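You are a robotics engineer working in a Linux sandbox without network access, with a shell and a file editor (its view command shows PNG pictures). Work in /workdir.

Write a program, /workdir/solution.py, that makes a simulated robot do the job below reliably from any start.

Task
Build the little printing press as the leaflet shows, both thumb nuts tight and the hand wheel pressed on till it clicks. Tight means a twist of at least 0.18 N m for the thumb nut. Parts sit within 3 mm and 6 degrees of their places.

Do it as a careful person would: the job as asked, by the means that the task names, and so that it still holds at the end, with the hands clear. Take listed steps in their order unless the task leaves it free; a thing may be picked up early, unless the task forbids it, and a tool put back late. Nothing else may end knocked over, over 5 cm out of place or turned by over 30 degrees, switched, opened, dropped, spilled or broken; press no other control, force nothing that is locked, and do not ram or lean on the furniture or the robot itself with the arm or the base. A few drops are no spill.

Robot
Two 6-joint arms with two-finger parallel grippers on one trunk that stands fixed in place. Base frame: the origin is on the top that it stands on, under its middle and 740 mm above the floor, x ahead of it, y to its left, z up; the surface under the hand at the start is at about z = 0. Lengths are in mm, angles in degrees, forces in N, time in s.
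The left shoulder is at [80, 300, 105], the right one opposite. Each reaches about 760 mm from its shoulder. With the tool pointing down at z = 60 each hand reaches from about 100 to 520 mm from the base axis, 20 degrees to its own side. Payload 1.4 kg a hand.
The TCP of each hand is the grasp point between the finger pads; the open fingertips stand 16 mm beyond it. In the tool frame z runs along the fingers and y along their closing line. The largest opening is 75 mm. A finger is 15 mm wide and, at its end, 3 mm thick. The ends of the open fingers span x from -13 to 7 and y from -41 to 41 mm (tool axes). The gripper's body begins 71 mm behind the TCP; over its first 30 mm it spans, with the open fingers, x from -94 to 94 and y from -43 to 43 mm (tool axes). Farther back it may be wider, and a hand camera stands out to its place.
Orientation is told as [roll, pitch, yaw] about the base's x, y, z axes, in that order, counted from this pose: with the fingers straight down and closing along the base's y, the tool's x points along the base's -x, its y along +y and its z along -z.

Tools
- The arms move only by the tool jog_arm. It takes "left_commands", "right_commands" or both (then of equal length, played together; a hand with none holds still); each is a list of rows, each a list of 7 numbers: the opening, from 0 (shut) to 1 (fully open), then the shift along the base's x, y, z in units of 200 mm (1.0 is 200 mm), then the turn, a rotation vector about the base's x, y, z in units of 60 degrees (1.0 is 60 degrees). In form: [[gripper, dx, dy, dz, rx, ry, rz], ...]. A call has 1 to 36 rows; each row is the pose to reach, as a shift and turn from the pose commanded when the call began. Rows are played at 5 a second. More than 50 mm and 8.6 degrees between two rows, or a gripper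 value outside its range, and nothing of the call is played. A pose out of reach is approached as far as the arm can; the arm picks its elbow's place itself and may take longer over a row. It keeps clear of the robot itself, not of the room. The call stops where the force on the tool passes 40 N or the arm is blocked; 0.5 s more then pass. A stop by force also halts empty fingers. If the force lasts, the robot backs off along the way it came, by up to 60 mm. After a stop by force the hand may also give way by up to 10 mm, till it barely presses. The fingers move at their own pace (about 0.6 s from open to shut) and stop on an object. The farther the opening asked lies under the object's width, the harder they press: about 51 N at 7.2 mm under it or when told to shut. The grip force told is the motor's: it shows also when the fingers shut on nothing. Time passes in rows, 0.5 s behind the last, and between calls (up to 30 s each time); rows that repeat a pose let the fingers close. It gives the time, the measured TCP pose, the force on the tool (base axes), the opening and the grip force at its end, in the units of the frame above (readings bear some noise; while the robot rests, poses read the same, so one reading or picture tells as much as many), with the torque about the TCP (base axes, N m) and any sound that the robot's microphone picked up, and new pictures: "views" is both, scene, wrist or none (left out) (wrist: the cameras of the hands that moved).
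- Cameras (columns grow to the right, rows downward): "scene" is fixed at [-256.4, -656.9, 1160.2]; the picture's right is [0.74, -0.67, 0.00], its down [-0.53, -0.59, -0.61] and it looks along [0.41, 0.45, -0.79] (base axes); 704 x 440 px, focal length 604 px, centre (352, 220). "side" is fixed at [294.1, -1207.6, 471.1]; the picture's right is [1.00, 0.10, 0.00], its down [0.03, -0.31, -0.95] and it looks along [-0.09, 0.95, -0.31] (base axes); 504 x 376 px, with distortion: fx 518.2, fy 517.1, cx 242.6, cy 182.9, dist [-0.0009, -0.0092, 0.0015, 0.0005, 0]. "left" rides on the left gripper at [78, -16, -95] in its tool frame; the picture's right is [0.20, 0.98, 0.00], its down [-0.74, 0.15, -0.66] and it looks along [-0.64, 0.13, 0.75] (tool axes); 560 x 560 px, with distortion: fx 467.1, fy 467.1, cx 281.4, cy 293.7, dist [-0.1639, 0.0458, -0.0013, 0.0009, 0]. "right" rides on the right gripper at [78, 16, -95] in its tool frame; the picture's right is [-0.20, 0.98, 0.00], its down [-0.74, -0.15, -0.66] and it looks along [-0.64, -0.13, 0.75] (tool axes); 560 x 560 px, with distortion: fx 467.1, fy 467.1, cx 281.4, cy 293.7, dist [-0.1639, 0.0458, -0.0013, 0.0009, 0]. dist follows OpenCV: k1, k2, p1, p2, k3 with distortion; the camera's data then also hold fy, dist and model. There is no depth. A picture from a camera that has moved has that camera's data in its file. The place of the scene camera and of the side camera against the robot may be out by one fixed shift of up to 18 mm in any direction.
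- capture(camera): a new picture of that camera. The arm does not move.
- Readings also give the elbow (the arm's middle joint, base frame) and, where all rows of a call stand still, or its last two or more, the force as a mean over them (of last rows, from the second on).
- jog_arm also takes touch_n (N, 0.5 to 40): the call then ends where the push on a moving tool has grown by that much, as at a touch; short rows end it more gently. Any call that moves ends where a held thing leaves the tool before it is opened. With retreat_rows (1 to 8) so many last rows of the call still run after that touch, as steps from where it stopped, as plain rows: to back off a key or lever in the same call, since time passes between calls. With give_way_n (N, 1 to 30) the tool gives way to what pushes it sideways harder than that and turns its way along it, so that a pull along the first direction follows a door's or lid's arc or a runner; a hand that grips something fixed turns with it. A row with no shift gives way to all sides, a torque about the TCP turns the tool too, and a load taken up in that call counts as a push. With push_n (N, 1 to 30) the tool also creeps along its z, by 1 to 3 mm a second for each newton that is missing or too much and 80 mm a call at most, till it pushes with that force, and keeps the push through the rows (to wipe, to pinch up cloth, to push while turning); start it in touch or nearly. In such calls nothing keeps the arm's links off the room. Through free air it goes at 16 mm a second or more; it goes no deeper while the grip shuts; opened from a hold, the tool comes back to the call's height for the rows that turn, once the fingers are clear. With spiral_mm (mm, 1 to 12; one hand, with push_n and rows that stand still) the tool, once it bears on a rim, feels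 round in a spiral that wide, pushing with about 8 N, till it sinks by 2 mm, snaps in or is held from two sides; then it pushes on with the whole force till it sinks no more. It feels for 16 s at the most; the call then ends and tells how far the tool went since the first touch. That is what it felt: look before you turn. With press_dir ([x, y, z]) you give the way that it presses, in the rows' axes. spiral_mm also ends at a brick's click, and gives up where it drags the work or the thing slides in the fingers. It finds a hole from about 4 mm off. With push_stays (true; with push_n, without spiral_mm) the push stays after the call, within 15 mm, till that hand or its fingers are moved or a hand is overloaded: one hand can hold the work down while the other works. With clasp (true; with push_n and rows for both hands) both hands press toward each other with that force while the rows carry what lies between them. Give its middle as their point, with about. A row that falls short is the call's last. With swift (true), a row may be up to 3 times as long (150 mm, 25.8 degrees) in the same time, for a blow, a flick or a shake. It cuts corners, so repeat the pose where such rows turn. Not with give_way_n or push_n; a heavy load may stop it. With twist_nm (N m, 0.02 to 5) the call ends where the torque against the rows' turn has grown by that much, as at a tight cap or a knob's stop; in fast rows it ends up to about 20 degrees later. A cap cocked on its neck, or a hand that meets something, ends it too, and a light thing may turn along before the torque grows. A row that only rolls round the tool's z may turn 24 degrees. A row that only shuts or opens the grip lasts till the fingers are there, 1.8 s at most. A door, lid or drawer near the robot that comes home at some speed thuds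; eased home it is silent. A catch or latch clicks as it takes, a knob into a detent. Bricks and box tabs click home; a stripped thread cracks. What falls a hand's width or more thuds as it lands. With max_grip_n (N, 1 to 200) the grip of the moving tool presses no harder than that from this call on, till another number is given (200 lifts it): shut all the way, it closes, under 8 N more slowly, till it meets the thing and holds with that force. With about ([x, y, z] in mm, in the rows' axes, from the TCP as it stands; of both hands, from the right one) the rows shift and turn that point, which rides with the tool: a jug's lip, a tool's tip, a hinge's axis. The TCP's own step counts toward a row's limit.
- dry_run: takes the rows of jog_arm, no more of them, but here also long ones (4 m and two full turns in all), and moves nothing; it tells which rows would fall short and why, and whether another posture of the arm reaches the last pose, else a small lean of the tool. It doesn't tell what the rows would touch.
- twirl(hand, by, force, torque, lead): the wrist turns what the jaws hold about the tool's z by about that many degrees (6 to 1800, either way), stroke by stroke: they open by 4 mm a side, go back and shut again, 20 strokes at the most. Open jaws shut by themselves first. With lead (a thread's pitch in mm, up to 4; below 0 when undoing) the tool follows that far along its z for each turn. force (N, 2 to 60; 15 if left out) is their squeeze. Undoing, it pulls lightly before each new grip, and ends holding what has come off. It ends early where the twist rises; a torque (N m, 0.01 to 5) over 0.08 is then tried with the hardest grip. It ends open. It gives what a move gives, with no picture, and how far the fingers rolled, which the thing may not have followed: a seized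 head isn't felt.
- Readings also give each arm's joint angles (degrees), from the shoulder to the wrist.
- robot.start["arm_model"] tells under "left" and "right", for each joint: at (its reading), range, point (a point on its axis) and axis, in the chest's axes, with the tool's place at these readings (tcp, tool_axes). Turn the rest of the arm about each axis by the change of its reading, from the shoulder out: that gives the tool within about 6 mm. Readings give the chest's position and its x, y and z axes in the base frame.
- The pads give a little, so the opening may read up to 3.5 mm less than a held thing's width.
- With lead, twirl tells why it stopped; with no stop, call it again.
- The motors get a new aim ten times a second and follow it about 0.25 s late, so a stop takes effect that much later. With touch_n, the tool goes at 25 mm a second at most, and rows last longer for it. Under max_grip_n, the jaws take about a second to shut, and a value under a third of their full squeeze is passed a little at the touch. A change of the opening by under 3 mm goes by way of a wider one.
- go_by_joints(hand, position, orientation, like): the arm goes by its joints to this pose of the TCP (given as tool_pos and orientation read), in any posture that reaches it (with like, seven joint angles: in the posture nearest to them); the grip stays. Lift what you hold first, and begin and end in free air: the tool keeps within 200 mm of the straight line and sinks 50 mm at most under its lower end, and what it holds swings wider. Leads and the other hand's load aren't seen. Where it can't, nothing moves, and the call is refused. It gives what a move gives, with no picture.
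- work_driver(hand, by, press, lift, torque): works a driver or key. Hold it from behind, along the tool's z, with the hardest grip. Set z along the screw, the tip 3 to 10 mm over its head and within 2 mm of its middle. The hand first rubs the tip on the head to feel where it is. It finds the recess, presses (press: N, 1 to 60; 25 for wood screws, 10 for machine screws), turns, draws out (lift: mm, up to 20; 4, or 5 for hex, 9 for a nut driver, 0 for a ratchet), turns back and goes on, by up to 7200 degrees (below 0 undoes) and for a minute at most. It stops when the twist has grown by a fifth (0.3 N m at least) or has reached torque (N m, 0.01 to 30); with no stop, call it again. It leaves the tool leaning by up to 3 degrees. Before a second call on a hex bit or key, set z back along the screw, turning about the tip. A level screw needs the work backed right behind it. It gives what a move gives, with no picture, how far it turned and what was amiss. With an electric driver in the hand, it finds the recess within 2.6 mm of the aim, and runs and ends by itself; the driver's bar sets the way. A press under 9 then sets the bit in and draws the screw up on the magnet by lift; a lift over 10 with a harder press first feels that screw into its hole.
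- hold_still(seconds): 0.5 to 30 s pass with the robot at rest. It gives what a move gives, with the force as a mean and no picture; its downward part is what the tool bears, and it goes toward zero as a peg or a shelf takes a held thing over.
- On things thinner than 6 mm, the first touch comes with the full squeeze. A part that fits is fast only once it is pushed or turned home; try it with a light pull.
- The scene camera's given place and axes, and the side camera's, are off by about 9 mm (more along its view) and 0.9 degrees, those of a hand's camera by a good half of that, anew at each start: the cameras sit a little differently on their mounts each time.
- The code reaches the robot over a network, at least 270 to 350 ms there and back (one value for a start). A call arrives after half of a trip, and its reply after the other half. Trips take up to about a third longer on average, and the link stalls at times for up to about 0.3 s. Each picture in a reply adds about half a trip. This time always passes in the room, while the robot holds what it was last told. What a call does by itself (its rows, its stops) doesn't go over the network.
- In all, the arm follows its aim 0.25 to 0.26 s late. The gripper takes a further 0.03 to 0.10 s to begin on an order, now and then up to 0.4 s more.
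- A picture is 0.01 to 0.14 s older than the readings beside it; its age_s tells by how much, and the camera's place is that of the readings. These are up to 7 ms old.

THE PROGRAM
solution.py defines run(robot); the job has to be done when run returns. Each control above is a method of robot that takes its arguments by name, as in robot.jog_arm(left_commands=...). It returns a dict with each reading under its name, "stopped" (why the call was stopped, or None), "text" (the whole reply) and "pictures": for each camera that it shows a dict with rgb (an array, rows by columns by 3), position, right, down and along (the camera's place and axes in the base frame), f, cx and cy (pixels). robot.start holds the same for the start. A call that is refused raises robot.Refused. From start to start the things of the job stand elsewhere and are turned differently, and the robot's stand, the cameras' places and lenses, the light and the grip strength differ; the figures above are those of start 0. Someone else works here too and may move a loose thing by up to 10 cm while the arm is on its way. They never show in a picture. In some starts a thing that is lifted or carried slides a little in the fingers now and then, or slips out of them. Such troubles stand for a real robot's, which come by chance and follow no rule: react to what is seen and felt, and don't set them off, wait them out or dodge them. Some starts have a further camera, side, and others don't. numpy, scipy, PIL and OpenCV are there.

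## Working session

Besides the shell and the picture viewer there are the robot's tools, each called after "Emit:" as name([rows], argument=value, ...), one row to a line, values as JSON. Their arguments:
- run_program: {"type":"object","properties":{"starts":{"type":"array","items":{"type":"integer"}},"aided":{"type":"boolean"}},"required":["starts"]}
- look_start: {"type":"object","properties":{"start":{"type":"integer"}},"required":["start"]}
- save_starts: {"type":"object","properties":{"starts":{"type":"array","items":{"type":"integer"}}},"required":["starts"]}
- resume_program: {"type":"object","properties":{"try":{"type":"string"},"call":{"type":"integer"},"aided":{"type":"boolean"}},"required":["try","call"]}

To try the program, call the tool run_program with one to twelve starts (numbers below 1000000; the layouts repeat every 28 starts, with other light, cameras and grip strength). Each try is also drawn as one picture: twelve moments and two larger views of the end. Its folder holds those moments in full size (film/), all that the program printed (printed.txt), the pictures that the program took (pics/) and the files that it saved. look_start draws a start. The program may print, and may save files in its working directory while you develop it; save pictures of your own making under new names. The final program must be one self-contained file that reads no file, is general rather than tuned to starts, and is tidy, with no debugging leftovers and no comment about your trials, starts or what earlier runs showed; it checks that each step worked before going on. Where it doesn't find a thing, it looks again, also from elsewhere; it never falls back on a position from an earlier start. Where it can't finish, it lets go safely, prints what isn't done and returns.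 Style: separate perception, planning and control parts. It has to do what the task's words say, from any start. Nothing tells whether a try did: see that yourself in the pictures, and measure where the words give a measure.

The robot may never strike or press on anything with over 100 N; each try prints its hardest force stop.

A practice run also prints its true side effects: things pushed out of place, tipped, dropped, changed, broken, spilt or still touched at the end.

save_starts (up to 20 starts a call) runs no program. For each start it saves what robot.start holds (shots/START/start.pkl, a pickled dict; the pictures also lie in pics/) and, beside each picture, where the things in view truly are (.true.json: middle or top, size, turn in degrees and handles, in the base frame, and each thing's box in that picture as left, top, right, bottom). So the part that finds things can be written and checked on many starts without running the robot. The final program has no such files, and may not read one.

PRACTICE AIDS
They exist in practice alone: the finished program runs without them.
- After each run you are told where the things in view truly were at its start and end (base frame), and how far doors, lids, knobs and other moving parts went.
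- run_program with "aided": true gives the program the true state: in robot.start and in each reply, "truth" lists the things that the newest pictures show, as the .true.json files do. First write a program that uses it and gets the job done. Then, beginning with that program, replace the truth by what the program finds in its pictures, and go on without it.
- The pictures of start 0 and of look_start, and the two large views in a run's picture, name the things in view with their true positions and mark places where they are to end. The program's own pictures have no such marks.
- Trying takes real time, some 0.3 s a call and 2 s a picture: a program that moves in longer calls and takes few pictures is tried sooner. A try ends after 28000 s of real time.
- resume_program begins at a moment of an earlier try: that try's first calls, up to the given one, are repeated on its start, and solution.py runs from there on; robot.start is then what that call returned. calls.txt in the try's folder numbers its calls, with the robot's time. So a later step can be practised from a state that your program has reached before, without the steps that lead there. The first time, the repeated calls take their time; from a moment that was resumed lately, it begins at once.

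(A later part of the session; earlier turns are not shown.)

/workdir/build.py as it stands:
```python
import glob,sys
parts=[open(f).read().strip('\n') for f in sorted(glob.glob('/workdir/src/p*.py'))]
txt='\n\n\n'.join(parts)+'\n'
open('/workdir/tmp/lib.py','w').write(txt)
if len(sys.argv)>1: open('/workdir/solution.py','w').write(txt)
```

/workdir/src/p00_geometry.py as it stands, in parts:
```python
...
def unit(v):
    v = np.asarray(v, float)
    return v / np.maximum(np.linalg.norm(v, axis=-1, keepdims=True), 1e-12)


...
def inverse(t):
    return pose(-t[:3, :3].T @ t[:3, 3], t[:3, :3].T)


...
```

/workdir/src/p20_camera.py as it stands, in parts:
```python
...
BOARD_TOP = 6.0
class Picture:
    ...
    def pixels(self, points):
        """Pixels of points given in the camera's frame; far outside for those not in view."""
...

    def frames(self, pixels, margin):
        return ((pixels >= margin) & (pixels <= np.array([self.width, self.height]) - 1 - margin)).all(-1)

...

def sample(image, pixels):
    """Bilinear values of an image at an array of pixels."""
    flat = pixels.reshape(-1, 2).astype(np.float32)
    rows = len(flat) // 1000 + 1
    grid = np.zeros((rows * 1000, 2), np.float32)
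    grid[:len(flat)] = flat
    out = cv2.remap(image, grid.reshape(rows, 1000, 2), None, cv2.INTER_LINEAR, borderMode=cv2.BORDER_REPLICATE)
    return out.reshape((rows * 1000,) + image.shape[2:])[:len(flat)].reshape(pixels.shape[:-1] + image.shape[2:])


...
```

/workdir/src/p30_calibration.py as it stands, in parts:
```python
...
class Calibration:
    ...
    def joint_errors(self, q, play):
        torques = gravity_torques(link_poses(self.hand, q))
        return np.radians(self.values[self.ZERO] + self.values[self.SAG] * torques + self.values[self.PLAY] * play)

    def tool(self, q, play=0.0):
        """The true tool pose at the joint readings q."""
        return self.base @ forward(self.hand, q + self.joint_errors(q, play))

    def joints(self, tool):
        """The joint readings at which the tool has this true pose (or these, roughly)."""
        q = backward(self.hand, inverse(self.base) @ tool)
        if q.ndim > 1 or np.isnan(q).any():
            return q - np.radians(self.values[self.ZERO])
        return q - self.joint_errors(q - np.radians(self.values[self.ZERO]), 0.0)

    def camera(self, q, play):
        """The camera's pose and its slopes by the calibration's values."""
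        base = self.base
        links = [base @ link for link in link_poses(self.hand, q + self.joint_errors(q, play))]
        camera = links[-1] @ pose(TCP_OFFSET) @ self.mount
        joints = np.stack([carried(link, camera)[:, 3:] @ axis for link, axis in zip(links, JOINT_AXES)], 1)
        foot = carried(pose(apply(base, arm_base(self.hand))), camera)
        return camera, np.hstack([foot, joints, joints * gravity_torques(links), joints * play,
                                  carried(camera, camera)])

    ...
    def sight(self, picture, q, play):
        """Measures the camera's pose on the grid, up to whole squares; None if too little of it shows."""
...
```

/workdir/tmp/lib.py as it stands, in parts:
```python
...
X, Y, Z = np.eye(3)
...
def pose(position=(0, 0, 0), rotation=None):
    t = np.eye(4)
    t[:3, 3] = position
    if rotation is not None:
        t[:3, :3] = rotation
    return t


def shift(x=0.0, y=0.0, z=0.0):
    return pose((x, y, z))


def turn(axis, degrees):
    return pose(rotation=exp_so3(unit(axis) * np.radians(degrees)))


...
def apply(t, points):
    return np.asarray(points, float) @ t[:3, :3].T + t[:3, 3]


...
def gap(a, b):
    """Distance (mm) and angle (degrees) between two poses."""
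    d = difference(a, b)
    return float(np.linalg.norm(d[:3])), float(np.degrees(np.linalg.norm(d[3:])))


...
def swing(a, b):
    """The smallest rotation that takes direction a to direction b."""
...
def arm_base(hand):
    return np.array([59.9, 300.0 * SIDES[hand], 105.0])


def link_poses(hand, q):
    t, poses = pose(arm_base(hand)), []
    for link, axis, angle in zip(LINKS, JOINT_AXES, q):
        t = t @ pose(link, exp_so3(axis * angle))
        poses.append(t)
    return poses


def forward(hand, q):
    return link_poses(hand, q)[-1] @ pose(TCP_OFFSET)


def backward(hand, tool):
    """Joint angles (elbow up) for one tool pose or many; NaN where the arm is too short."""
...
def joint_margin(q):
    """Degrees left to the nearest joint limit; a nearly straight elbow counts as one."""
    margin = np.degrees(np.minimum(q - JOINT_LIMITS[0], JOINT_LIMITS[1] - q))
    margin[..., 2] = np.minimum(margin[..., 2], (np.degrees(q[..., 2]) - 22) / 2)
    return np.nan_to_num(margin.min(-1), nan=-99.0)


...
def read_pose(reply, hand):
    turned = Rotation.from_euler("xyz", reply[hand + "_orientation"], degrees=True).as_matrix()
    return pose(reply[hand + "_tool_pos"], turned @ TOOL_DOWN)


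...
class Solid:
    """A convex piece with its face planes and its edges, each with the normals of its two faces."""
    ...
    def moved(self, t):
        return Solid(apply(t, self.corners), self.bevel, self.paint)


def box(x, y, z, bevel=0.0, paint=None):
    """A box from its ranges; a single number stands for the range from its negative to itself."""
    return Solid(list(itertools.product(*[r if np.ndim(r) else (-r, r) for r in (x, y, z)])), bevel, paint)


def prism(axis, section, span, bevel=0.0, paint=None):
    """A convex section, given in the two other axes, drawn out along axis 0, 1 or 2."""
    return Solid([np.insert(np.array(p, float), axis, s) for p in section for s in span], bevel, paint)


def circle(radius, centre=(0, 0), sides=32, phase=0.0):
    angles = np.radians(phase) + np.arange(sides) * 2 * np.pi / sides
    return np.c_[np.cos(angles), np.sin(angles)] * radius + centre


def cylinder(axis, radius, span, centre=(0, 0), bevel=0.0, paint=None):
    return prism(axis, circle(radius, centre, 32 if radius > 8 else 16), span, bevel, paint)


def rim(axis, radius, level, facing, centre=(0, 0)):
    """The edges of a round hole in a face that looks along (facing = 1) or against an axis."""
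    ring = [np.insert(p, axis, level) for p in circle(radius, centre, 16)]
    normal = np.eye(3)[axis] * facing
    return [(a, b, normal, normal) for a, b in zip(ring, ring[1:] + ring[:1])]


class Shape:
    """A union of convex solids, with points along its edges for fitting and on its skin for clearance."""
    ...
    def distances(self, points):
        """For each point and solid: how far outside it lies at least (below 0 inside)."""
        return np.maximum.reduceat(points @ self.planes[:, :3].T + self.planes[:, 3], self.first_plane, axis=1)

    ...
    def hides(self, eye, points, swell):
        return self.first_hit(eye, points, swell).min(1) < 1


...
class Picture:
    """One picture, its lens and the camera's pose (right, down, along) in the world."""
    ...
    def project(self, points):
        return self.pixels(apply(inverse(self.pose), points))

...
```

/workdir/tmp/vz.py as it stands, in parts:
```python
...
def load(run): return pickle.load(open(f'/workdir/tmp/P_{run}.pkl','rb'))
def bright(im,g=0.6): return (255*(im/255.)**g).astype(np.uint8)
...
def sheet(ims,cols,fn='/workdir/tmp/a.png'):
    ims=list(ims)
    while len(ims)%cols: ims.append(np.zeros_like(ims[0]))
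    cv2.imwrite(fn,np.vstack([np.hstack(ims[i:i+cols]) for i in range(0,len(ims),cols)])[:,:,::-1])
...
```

View /workdir/tmp/a.png

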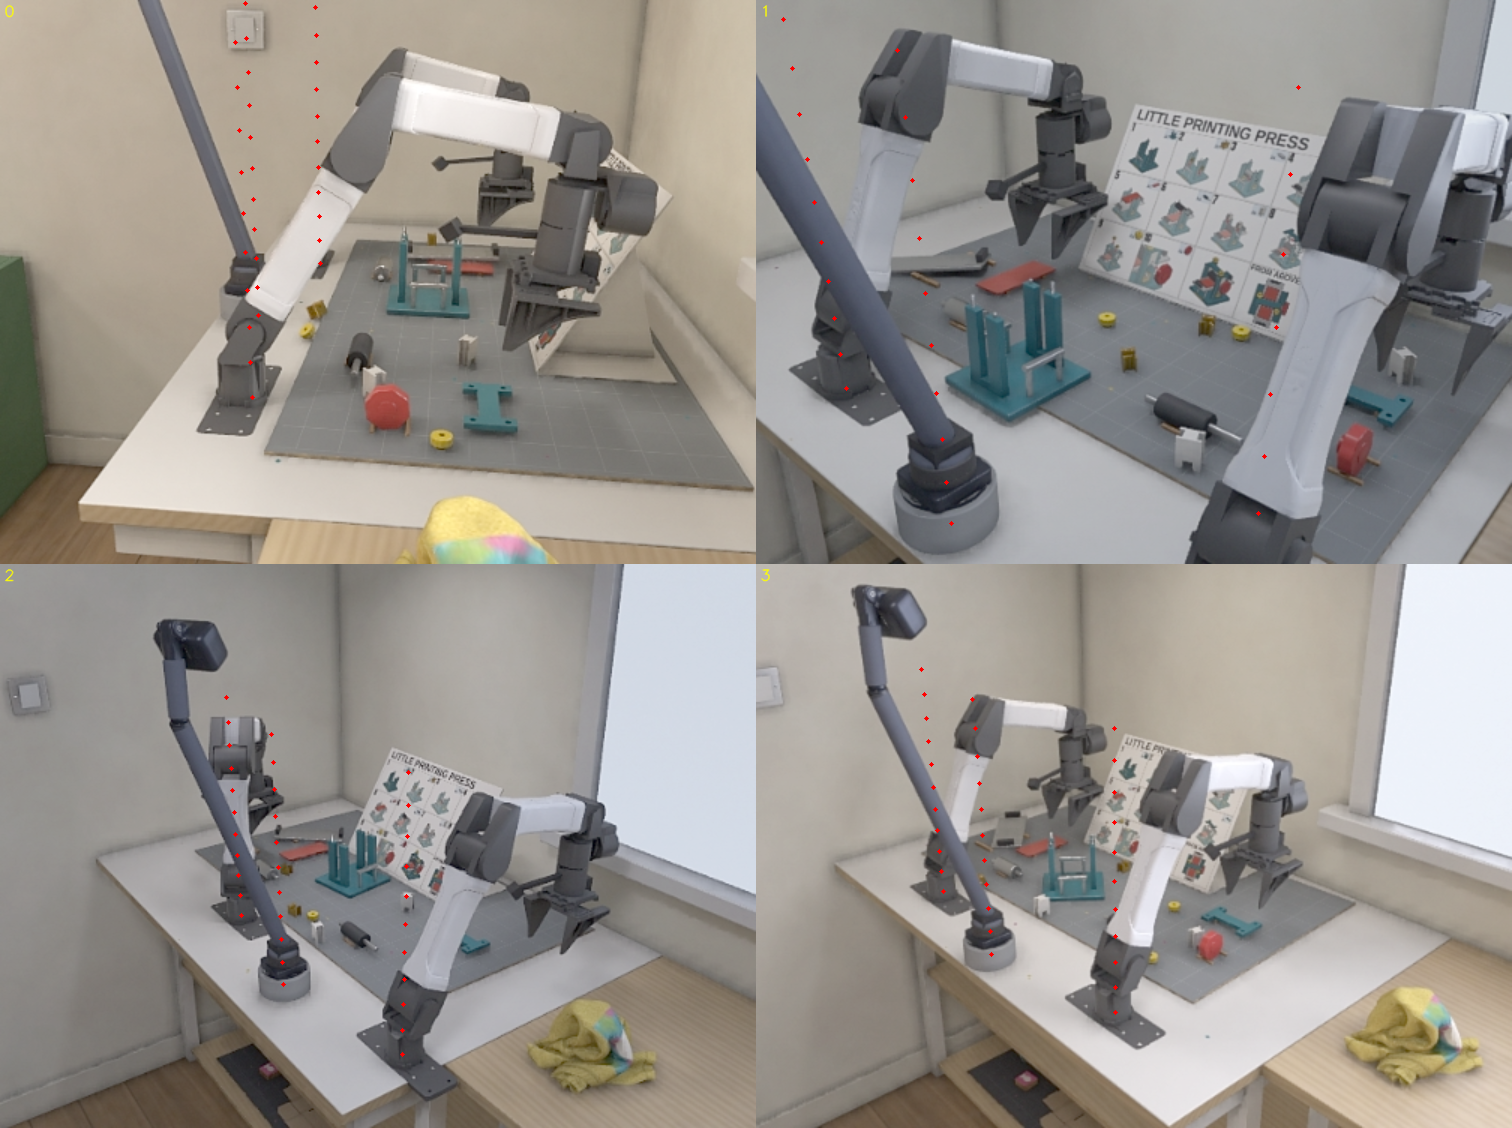

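```bash
cd /workdir; cat > src/p16_parts.py <<'E'
# =============================================================================
# The parts of the press, and the robot's own body
# =============================================================================
# The frame's x runs along the rollers, toward the hand wheel; its name plate faces -y.

POST_X, STUD_Y, POST_TOP, STUD_TOP = 46.0, 21.0, 118.0, 134.0
BOTH = (-1, 1)
SAME = (np.eye(4),)
HALF_TURN = (np.eye(4), turn(Z, 180))


@dataclass
class Grip:
    """A place for the pads: its middle, the closing line, and how far the fingertips pass it."""
    point: tuple
    across: np.ndarray
    width: float
    leads: tuple
    cost: float = 0.0


@dataclass(eq=False)
class Kind:
    """A kind of part. Its seats are poses in the frame, reached along the direction opposite to way_out."""
    name: str
    shape: Shape
    colour: str
    grips: list
    seats: list = ()
    entry: float = 0.0              # distance from the seat at which the close fit begins
    drop: float = 4.0               # distance from the seat at which it may be let go
    alike: tuple = HALF_TURN        # turns that leave it as it is
    round_about: np.ndarray = None
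    ups: tuple = (Z,)               # its axes that can point up when it rests, the usual one first
    way_out: np.ndarray = field(default_factory=Z.copy)

    @property
    def middle(self):
        return (self.shape.low + self.shape.high) / 2

    @property
    def radius(self):
        return float(np.linalg.norm(self.shape.corners - self.middle, axis=1).max())

    @cached_property
    def symmetries(self):
        rolls = SAME if self.round_about is None else [turn(self.round_about, a) for a in range(0, 360, 15)]
        return np.array([roll @ t for roll in rolls for t in self.alike])

    def standing(self, up):
        """Its pose when it rests at the origin with this axis up."""
        t = pose(rotation=swing(up, Z))
        middle, lowest = apply(t, self.middle), apply(t, self.shape.corners)[:, 2].min()
        return shift(-middle[0], -middle[1], -lowest) @ t

    def nearest(self, t, reference):
        """Pose t, turned in a way that leaves the part as it is, as near as can be to the reference."""
        options = [t @ s for s in self.alike]
        if self.round_about is not None and self.name != "wheel":
            axes = [o[:3, :3] @ self.round_about for o in options]
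            options = [pose(o[:3, 3], swing(reference[:3, :3] @ self.round_about, axis) @ reference[:3, :3])
                       for o, axis in zip(options, axes)]
        return min(options, key=lambda o: gap(o, reference)[1])


def frame_shape():
    solids = [box(69.7, 64.8, (0, 11.8), 2.0, "teal"), box(31, (-65.3, -64), (1, 11), 0, "yellow")]
    for a in BOTH:
        x = (a * POST_X - 5.9, a * POST_X + 5.9)
        solids += [box(x, 31.8, (11, 23.8), 0.3, "teal"), box(31.7, (a * 47.4, a * 56.6), (49.6, 57), 1.0)]
        for b in BOTH:
            solids += [box(x, (b * 8.5, b * 31.8), (12, POST_TOP), 1.6, "teal"),
                       cylinder(2, 2.85, (117, 133.7 if a != b else 123.7), (a * POST_X, b * STUD_Y), 0.7),
                       cylinder(2, 3.9, (11, 50), (a * 25, b * 52))]
    return Shape(solids, step=3.0)


def bearing_solids(height, paint):
    """An H section with a notch for the shaft in its top."""
    floor, solids = height - 11, []
    for x, y in (((-9.4, -6.5), 13.9), ((6.5, 9.4), 13.9), ((-6.5, 6.5), 7.9)):
        solids.append(box(x, y, (0, floor), 0.2, paint))
        ear = np.array([(5.4, floor), (y, floor), (y, height), (7.45, height), (5.4, height - 5)])
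        solids += [prism(0, ear * (s, 1), x, 0.2, paint) for s in BOTH]
    return solids


def brass_shape():
    lips = [prism(2, np.array([(6.5, 7.9), (-6.5, 7.9), (6.5, 13)]) * s, (22.7, 22.9), 0, "yellow") for s in BOTH]
    return Shape(bearing_solids(22.9, "yellow") + lips, step=1.0)


def white_shape():
    return Shape([s.moved(shift(z=39.9) @ turn(X, 180)) for s in bearing_solids(39.9, "white")], step=1.2)


def roller_shape(shaft_end, paint):
    return Shape([cylinder(0, 16, (-35.6, 35.6), bevel=2.0, paint=paint),
                  cylinder(0, 5, (-57.6, shaft_end), bevel=0.8)], step=2.0)


def bed_shape():
    handles = [box(21.8, (s * 83.2, s * 94.9), (5.7, 21.7), 1.5, "black") for s in BOTH]
    return Shape([box(38.9, 94.9, (0, 5.7), 0.8)] + handles, step=2.5)


def bridge_shape():
    bars = [box((s * 36.6, s * 55.4), 31.9, (0, 7.8), 0.3, "teal") for s in BOTH]
    holes = [edge for a in BOTH for b in BOTH for level, facing in ((0, -1), (7.8, 1))
             for edge in rim(2, 3.75, level, facing, (a * POST_X, b * STUD_Y))]
    return Shape(bars + [box(36.6, 12.9, (0, 7.8), 0.3, "teal")], holes, step=2.0)


def nut_shape():
    return Shape([cylinder(2, 12.7, (5.6, 15.7), bevel=0.9, paint="yellow"), cylinder(2, 7.2, (0, 6), paint="yellow")],
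                 rim(2, 3.35, 15.7, 1) + rim(2, 3.35, 0, -1), step=1.0)


def wheel_shape():
    lobes = np.vstack([circle(28, sides=8)] + [circle(27.2, sides=8, phase=s * 8) for s in BOTH])
    return Shape([prism(0, lobes, (7.9, 24.5), 2.0, "red"), cylinder(0, 11, (0, 9), bevel=0.3, paint="red")],
                 rim(0, 5.25, 0, -1))


FRAME = Kind("frame", frame_shape(), "teal",
             [Grip((a * POST_X, b * STUD_Y, 104), X, 12, (14,)) for a in BOTH for b in BOTH], alike=SAME)
BRASS = Kind("brass bearing", brass_shape(), "yellow",
             [Grip((0, 0, 13), X, 19, (7, 9)), Grip((0, 0, 12), Y, 28, (7,), 1.5), Grip((0, 0, 12), Z, 23, (7,), 3)],
             [shift(s * POST_X, 0, 24) for s in BOTH], entry=94, drop=30, ups=(Z, X, Y, -Z))
STEEL = Kind("steel roller", roller_shape(57.6, "steel"), "steel",
             [Grip((x, 0, 0), Y, 32, (7, 9), abs(x) / 6) for x in (0, 5, -5)],
             [shift(z=41)], entry=21, drop=14, round_about=X)
BED = Kind("bed", bed_shape(), "black", [Grip((0, 89, 15), Y, 12, (7,))], [shift(z=57)], entry=61)
PAD = Kind("felt pad", Shape([box(27.9, 64.9, (0, 3.7), 0.5, "red")], step=2.5), "red",
           [Grip((0, y, 2), X, 56, (4, 1), y / 30) for y in (0, 15, 25, 35, 45)], [shift(z=63)], drop=6,
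           alike=HALF_TURN + tuple(shift(z=3.7) @ turn(a, 180) for a in (X, Y)))
BLACK = Kind("black roller", roller_shape(77.6, "black"), "black",
             [Grip((x, 0, 0), Y, 32, (7, 9), abs(x) / 10) for x in (0, 8, -8, 16, -16)],
             [shift(z=83)], alike=SAME, round_about=X)
WHITE = Kind("white bearing", white_shape(), "white",
             [Grip((0, 0, 31), X, 19, (4, 7)), Grip((0, 0, 22), X, 19, (6,), 1), Grip((0, 0, 30), Y, 28, (6, 9), 1.5)],
             [shift(s * POST_X, 0, 77.5) for s in BOTH], entry=40.5, drop=12, ups=(Z, X, Y, -Z))
BRIDGE = Kind("bridge", bridge_shape(), "teal", [Grip((0, 0, 4), Y, 26, (7, 2.5))], [shift(z=POST_TOP)], entry=16,
              alike=HALF_TURN + tuple(shift(z=7.8) @ turn(a, 180) for a in (X, Y)))
NUT = Kind("thumb nut", nut_shape(), "yellow", [Grip((0, 0, 11), Y, 25, (5,))],
           [shift(s * POST_X, -s * STUD_Y, 126) for s in BOTH], entry=8, alike=SAME, round_about=Z, ups=(Z, -Z, X))
WHEEL = Kind("hand wheel", wheel_shape(), "red", [Grip((16, 0, 0), Y, 53, (8, 5))], [shift(57, 0, 83)], entry=21,
             alike=tuple(turn(X, a) for a in range(0, 360, 45)), round_about=X, ups=(Z, -X), way_out=X)
STOCK = {FRAME: 1, BRIDGE: 1, PAD: 1, WHEEL: 1, NUT: 2, BRASS: 2, BLACK: 1, BED: 1, STEEL: 1, WHITE: 2}


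def finger_solids(side, opening):
    """One finger in the tool frame, as three pieces from its tip to its root."""
    levels = [(15.9, (-7.6, 5.1), (0.3, 3.3)), (-12.5, (-28.8, 6.4), (0.3, 7.3)), (-50, (-63.1, 5.8), (3.0, 24.2)),
              (-70, (-105, 6.5), (0.3, 27))]
    rings = [[(x, side * (y + opening / 2), z) for x in xs for y in ys] for z, xs, ys in levels]
    return [Solid(a + b, 0.4) for a, b in zip(rings, rings[1:])]


FINGERS = {side: Shape(finger_solids(side, 0.0), grain=4.0) for side in BOTH}
PALM = Shape([box((-96, 8), 43, (-100, -71))], step=50, grain=6.0)
HAND_BACK = Shape([cylinder(2, 32, (-200, -95), (-44, 0)), box((60, 96), 34, (-116, -75)),
                   box((-20, 80), 30, (-142, -110))], step=50, grain=10.0)
ARM_LINKS = {1: Shape([box(36, 42, (-35, 300))], step=50), 2: Shape([box((-95, 20), 40, (-30, 280))], step=50),
             3: Shape([box((-80, 35), 36, (-35, 110))], step=50)}
ARM_BALLS = {2: ([(-60, 0, z) for z in range(40, 250, 35)], 38.0), 3: ([(0, 0, 0), (0, 0, 74), (-45, 0, 74)], 42.0)}
ARM_FOOT = Shape([cylinder(2, 46, (-105, 35)), box(38, 102, (-105, -99))], step=50)
MAST = Shape([cylinder(2, 53, (0, 55)), cylinder(2, 45, (0, 115)),
              cylinder(2, 25, (0, 600)).moved(shift(z=100) @ turn(Y, -20))], step=50)
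E
python3 build.py; python3 - <<'E'
import sys,time; sys.path.insert(0,'/workdir/tmp')
t=time.time()
from lib import *
print(time.time()-t); print(len(FINGERS[1].skin),len(PALM.skin),len(HAND_BACK.skin),[(k.name,len(k.shape.points),len(k.shape.skin)) for k in STOCK],time.time()-t)
E
cat > tmp/v5.py <<'E'
from vz import *
ims=[]
for s in (0,1,12,7):
    st=pickle.load(open(f'shots/{s}/start.pkl','rb')); p=Picture(st['pictures']['side']); items=[(MAST,np.eye(4))]
    h='right'; T=read_pose(st,h); L=link_poses(h,backward(h,T))
    items+=[(PALM,T),(HAND_BACK,T),(ARM_FOOT,pose(arm_base(h)))]+[(FINGERS[k],T@shift(y=k*37.5)) for k in BOTH]+[(ARM_LINKS[k],L[k]) for k in ARM_LINKS]
    im=cv2.resize(bright(p.rgb),None,fx=1.5,fy=1.5)
    for S,t in items:
        for so in S.solids:
            for a,b,n1,n2 in so.edges:
                if n1@n2<.8: u=p.project(apply(t,[a,b]))*1.5; cv2.line(im,tuple(u[0].astype(int).tolist()),tuple(u[1].astype(int).tolist()),(255,0,255),1)
    ims.append(cv2.resize(im,(756,564)))
sheet([ims[0],ims[2]],2)
E
python3 tmp/v5.py
```

```text
0.6614105701446533
1060 832 626 [('frame', 2392, 3216), ('bridge', 588, 476), ('felt pad', 300, 328), ('hand wheel', 712, 352), ('thumb nut', 624, 100), ('brass bearing', 548, 90), ('black roller', 1824, 577), ('bed', 538, 1384), ('steel roller', 1664, 548), ('white bearing', 548, 134)] 1.380953311920166
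```

View /workdir/tmp/a.png

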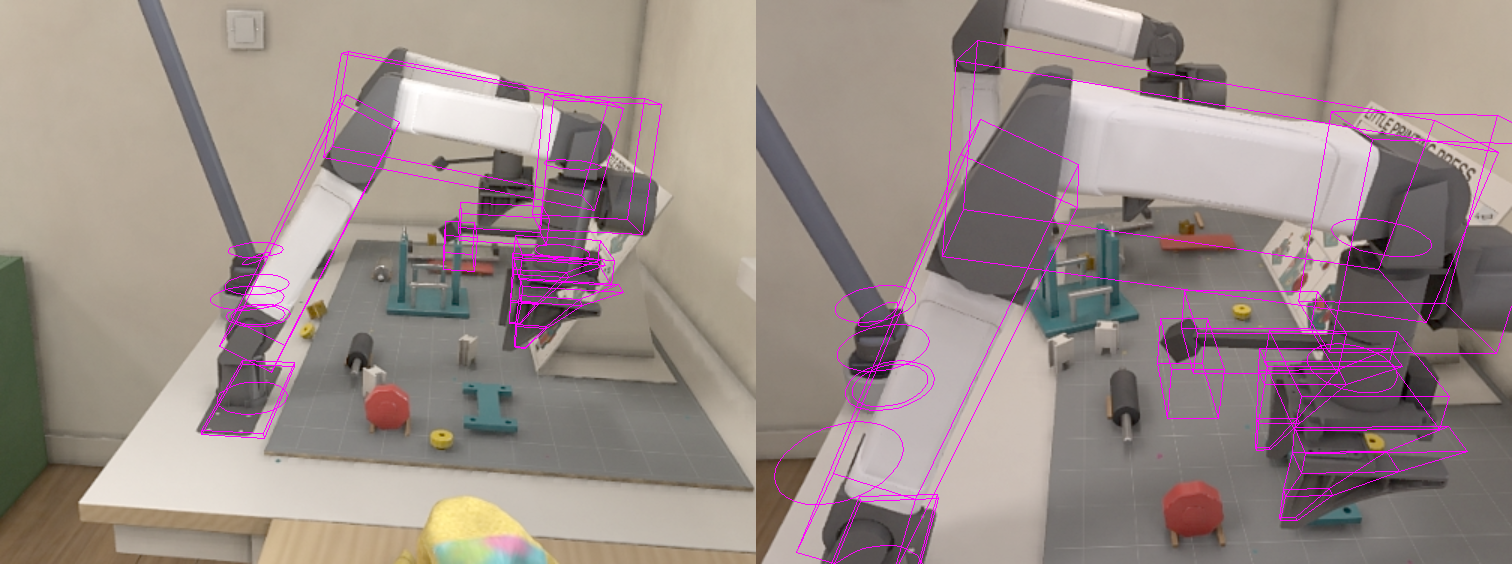

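```bash
cd /workdir; python3 - <<'E'
s=open('src/p16_parts.py').read()
s=s.replace('''        if self.round_about is not None and self.name != "wheel":''','''        if self.round_about is not None:''')
s=s.replace('''alike=tuple(turn(X, a) for a in range(0, 360, 45)), round_about=X, ups=(Z, -X)''','''alike=SAME, round_about=X, ups=(Z, -X)''')
i=s.index('FINGERS = {')
s=s[:i]+'''FINGERS = {side: Shape(finger_solids(side, 0.0)) for side in BOTH}
FINGERTIPS = {side: Shape(FINGERS[side].solids[:1], step=50, grain=3.5) for side in BOTH}
FINGER_ROOTS = {side: Shape(FINGERS[side].solids[1:], step=50, grain=6.0) for side in BOTH}
PALM = Shape([box((-96, 8), 43, (-100, -71))], step=50, grain=7.0)
HAND_BACK = Shape([cylinder(2, 32, (-200, -95), (-44, 0)), box((64, 106), 36, (-126, -82)),
                   box((-20, 80), 30, (-136, -108))], step=50, grain=11.0)
ARM_LINKS = {1: Shape([box(34, 40, (-30, 295))], step=50),
             2: Shape([box((-90, 30), 40, (-30, 50)), box((-90, -30), 32, (0, 280))], step=50),
             3: Shape([box((-80, 35), 36, (-35, 110))], step=50)}
ARM_BALLS = {2: [(-60, 0, z) for z in range(40, 250, 35)], 3: [(0, 0, 0), (0, 0, 74), (-45, 0, 74)]}
ARM_BALL_RADIUS = 40.0
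ARM_FOOT = Shape([cylinder(2, 44, (-105, 30)), box(38, 102, (-105, -99))], step=50)
MAST = Shape([cylinder(2, 53, (0, 55)), cylinder(2, 45, (0, 115)),
              cylinder(2, 25, (0, 600)).moved(shift(z=100) @ turn(Y, -20))], step=50)


def finger_pieces(tool, opening):
    return [(FINGERS[side], tool @ shift(y=side * opening / 2)) for side in BOTH]


def hand_pieces(tool, opening):
    pieces = [(PALM, tool), (HAND_BACK, tool)]
    return pieces + [(part[side], tool @ shift(y=side * opening / 2))
                     for part in (FINGERTIPS, FINGER_ROOTS) for side in BOTH]
'''
open('src/p16_parts.py','w').write(s)
s=open('src/p20_camera.py').read()
s=s.replace('''    @cached_property
    def smooth(self):
        return cv2.GaussianBlur(self.rgb.astype(np.float32), (0, 0), 0.7)
''','''    @property
    def smooth(self):
        return smoothed(self)
''')
s=s.replace('''def sample(image, pixels):''','''@lru_cache(maxsize=6)
def smoothed(picture):
    return cv2.GaussianBlur(picture.rgb.astype(np.float32), (0, 0), 0.7)


def sample(image, pixels):''')
s=s.replace('''    def frames(self''','''    def silhouette(self, shape, t, paint=None):
        """The pixels that a shape covers, or its solids of one paint."""
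        mask = np.zeros((self.height, self.width), np.uint8)
        for solid in shape.solids:
            if paint in (None, solid.paint):
                ends = np.array([edge[:2] for edge in solid.edges])
                points = apply(inverse(self.pose) @ t, np.vstack([ends[:, 0], ends[:, 1], ends.mean(1)]))
                if points[:, 2].min() > 10:
                    cv2.fillConvexPoly(mask, cv2.convexHull(self.pixels(points).round().astype(np.int32)), 1)
        return mask

    def frames(self''')
open('src/p20_camera.py','w').write(s)
E
cat > src/p50_scene.py <<'E'
# =============================================================================
# PERCEPTION: the scene
# =============================================================================

@dataclass(eq=False)
class Thing:
    """One part, where it was last seen, and the seat in the frame that it has been built into."""
    kind: Kind
    pose: np.ndarray
    seat: np.ndarray = None

    @property
    def middle(self):
        return apply(self.pose, self.kind.middle)


class Scene:
    """The parts and what stands around them."""

    def __init__(self):
        self.things, self.fixtures = [], []
        self.board = np.array([[-np.inf] * 2, [np.inf] * 2])

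    @property
    def frame(self):
        return next(t for t in self.things if t.kind is FRAME)

    def built(self):
        return [t for t in self.things if t.seat is not None]

    def move_frame(self, t):
        carry = t @ inverse(self.frame.pose)
        for thing in [self.frame] + self.built():
            thing.pose = carry @ thing.pose

    def inside_board(self, points):
        """How far points lie within the board's edge (below 0 outside)."""
        xy = np.asarray(points)[..., :2]
        return np.minimum(xy - self.board[0], self.board[1] - xy).min(-1)

    def ground(self, points):
        return np.where(self.inside_board(points) > 0, BOARD_TOP, 0.0)

    def obstacles(self, without=()):
        return self.fixtures + [(t.kind.shape, t.pose) for t in self.things if t not in without]
E
cat > src/p60_clearance.py <<'E'
# =============================================================================
# PLANNING: clearance, paths and viewpoints
# =============================================================================

FAR = 30.0
STUD_RADIUS = 3.0


class Obstacles:
    """Placed shapes to keep clear of, with the ground under them if a scene is given."""

    def __init__(self, pieces, scene=None):
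        self.scene, self.pieces = scene, [(shape, inverse(t)) for shape, t in pieces]
        corners = [apply(t, shape.corners) for shape, t in pieces]
        self.low = np.array([c.min(0) for c in corners]).reshape(-1, 3)
        self.high = np.array([c.max(0) for c in corners]).reshape(-1, 3)

    def from_points(self, points, limit=FAR):
        """The least distance of the points from any obstacle, up to a limit."""
        low, high = points.min(0), points.max(0)
        if self.scene is not None and low[2] < limit + BOARD_TOP:
            beside = np.maximum(-self.scene.inside_board(points), points[:, 2] - BOARD_TOP)
            limit = min(limit, low[2], beside.min())
        for k in np.flatnonzero(np.maximum(self.low - high, low - self.high).max(1) < max(limit, 0)):
            shape, into = self.pieces[k]
            local = apply(into, points)
            local = local[np.maximum(shape.low - local, local - shape.high).max(1) < max(limit, 0)]
            if len(local):
                limit = min(limit, shape.distances(local).min())
        return float(limit)

    def from_pieces(self, pieces, limit=FAR):
        """The same for placed shapes; one with a coarse skin keeps a little more distance."""
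        for shape, t in pieces:
            slack = max(0.0, 0.6 * shape.grain - STUD_RADIUS)
            limit = self.from_points(apply(t, shape.skin), limit + slack) - slack
        return limit

    def hide(self, eye, points):
        hidden = np.zeros(len(points), bool)
        for shape, into in self.pieces:
            hidden |= shape.hides(apply(into, eye), apply(into, points), 0.0)
        return hidden


def arm_pieces(arm, q):
    """The placed shapes of a whole arm."""
    links = arm.calibration.links(q)
    pieces = [(ARM_LINKS[k], links[k]) for k in ARM_LINKS] + hand_pieces(links[-1] @ pose(TCP_OFFSET), arm.opening)
    return pieces + [(ARM_FOOT, arm.calibration.base @ pose(arm_base(arm.hand)))]


class Room:
    """What one arm has to keep clear of: the scene, the other arm and its own shoulder."""

    def __init__(self, arm, scene, without=(), other_q=None):
        self.arm = arm
        other = arm_pieces(arm.other, arm.other.q if other_q is None else other_q)
        own_foot = (ARM_FOOT, arm.calibration.base @ pose(arm_base(arm.hand)))
        self.obstacles = Obstacles(scene.obstacles(without) + other + [own_foot], scene)

    def clearance(self, q, opening, load=None, limit=FAR):
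        """The least distance of the arm, its hand and a load (shape, pose in the tool) from anything."""
        if joint_margin(q) < 0.5:
            return -FAR
        links = self.arm.calibration.links(q)
        tool = links[-1] @ pose(TCP_OFFSET)
        pieces = hand_pieces(tool, opening) + ([(load[0], tool @ load[1])] if load else [])
        balls = np.vstack([apply(links[k], ARM_BALLS[k]) for k in ARM_BALLS])
        limit = self.obstacles.from_points(balls, limit + ARM_BALL_RADIUS) - ARM_BALL_RADIUS
        return Obstacles([(ARM_LINKS[1], links[1])]).from_pieces(pieces, self.obstacles.from_pieces(pieces, limit))

    def passable(self, path, opening, load, margin):
        """Whether a path keeps the margin, or near its ends as much of it as they have."""
        ends = [self.clearance(q, opening, load, margin) for q in (path[0], path[-1])]
        steps, lengths = resample(self.arm.hand, path, 14.0)
        for k in np.argsort(np.abs(np.arange(len(steps)) % 4 - 1.5), kind="stable"):
            needed = min(margin, ends[0] - 1 + 0.2 * lengths[k], ends[1] - 1 + 0.2 * (lengths[-1] - lengths[k]))
            if self.clearance(steps[k], opening, load, margin) < needed:
                return False
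        return True


def sweep(hand, a, b):
    """Roughly how far the farthest point of the hand travels between two postures."""
    distance, angle = gap(forward(hand, a), forward(hand, b))
    return distance + 2.2 * angle


def resample(hand, path, stride):
    """Postures along a path, about a stride apart, and the way covered up to each."""
    steps, lengths = [path[0]], [0.0]
    for a, b in zip(path, path[1:]):
        length = sweep(hand, a, (a + b) / 2) + sweep(hand, (a + b) / 2, b)
        count = int(length / stride) + 1
        steps += [a + (b - a) * k / count for k in range(1, count + 1)]
        lengths += list(lengths[-1] + length * np.arange(1, count + 1) / count)
    return np.array(steps), np.array(lengths)


def within_limits(q, margin=4.0):
    return np.clip(q, JOINT_LIMITS[0] + np.radians(margin), JOINT_LIMITS[1] - np.radians(margin))


def raised(hand, q, height):
    """The posture with the tool lifted to a height; it leans and draws in as far as it has to."""
    tool = forward(hand, q)
    inward = np.r_[unit((arm_base(hand) - tool[:3, 3])[:2]), 0]
    for draw in range(0, 300, 25):
        higher = backward(hand, pose(max(0.0, height - tool[2, 3]) * Z + draw * inward) @ tool)
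        if not np.isnan(higher).any() and joint_margin(within_limits(higher)) > 1:
            return within_limits(higher)
    return q


def plan_path(room, start, goal, opening, load=None):
    """Postures that lead from start to goal without touching anything, or None."""
    hand, rng = room.arm.hand, np.random.default_rng(0)
    paths = [[start, goal]] + [[start, raised(hand, start, z), raised(hand, goal, z), goal]
                               for z in (120, 170, 210, 260, 320)]
    for _ in range(25):
        middle = within_limits((start + goal) / 2 + rng.normal(0, 0.3, 6))
        z = rng.uniform(150, 300)
        paths.append([start, raised(hand, start, z), raised(hand, middle, z), raised(hand, goal, z), goal])
    for margin, count in ((22, 6), (12, 16), (5, len(paths))):
        for path in paths[:count]:
            if room.passable(path, opening, load, margin):
                return path
    return None


def reach_cost(arm, tools):
    """For many tool poses at once: inf out of reach, else the more the nearer a joint is to its limit."""
    margin = joint_margin(arm.calibration.joints(tools))
    into = inverse(arm.calibration.base)
    for corner in ((85, 0, -100), (-80, 0, -85)):
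        points = apply(into, tools[..., :3, :3] @ corner + tools[..., :3, 3])
        cramped = np.linalg.norm(points[..., :2] - arm_base(arm.hand)[:2], axis=-1) < 65
        margin = np.where(cramped, -1.0, margin)
    return np.where(margin > 2.5, 5 / np.maximum(margin, 2.5), np.inf)


def shifted(tools, vectors):
    """Many poses, each moved by a vector."""
    moved = np.array(tools)
    moved[..., :3, 3] += vectors
    return moved


@lru_cache(maxsize=None)
def tool_orientations():
    leans = [np.eye(3)] + [turn(apply(turn(Z, a), X), lean)[:3, :3]
                           for lean in (12, 25, 38, 52) for a in range(0, 360, 30)]
    return np.array([lean @ turn(Z, yaw)[:3, :3] @ TOOL_DOWN for lean in leans for yaw in range(0, 360, 15)])


def plan_views(room, point, distances, direction=Z, shun=(), lowest=0.0, see=None):
    """Postures, the best first, from which the hand's camera shows a point clear of the fingers.

    The camera should lie toward direction from the point and away from the directions in shun;
    the TCP stays above lowest; most of the points in see must be in plain sight.
    """
    arm, mount = room.arm, room.arm.calibration.mount
    rotations = np.tile(tool_orientations(), (len(distances), 1, 1))
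    ranges = np.repeat(distances, len(tool_orientations()))
    toward_camera = -rotations @ mount[:3, :3] @ unit((0, -0.24, 1))
    tools = np.tile(np.eye(4), (len(rotations), 1, 1))
    tools[:, :3, :3], tools[:, :3, 3] = rotations, point + toward_camera * ranges[:, None] - rotations @ mount[:3, 3]
    postures = arm.calibration.joints(tools)
    cost = reach_cost(arm, tools) + 6 * (1 - toward_camera @ unit(direction)) + (ranges - distances[0]) / 100
    cost += 0.25 * np.nan_to_num(np.abs(postures - arm.q).sum(1))
    for earlier in shun:
        cost += 4 * np.exp((toward_camera @ unit(earlier) - 1) / 0.12)
    cost[(tools[:, 2, 3] < lowest) | (toward_camera[:, 2] < 0.3)] = np.inf
    for k in np.argsort(cost)[:min(400, np.isfinite(cost).sum())]:
        if see is None or room.obstacles.hide(apply(tools[k], mount[:3, 3]), see).mean() < 0.3:
            if room.clearance(postures[k], MAX_OPENING, limit=16) > 15:
                yield postures[k], float(cost[k])
E
python3 - <<'E'
s=open('/workdir/src/p30_calibration.py').read()
s=s.replace('''    def tool(self, q, play=0.0):
        """The true tool pose at the joint readings q."""
        return self.base @ forward(self.hand, q + self.joint_errors(q, play))
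''','''    def links(self, q, play=0.0):
        """The true poses of the links at the joint readings q."""
        return self.base @ np.array(link_poses(self.hand, q + self.joint_errors(q, play)))

    def tool(self, q, play=0.0):
        return self.links(q, play)[-1] @ pose(TCP_OFFSET)
''')
s=s.replace('''        base = self.base
        links = [base @ link for link in link_poses(self.hand, q + self.joint_errors(q, play))]
''','''        links = self.links(q, play)
''').replace("apply(base, arm_base(self.hand))","apply(self.base, arm_base(self.hand))")
open('/workdir/src/p30_calibration.py','w').write(s)
E
```

```text
(no output)
```

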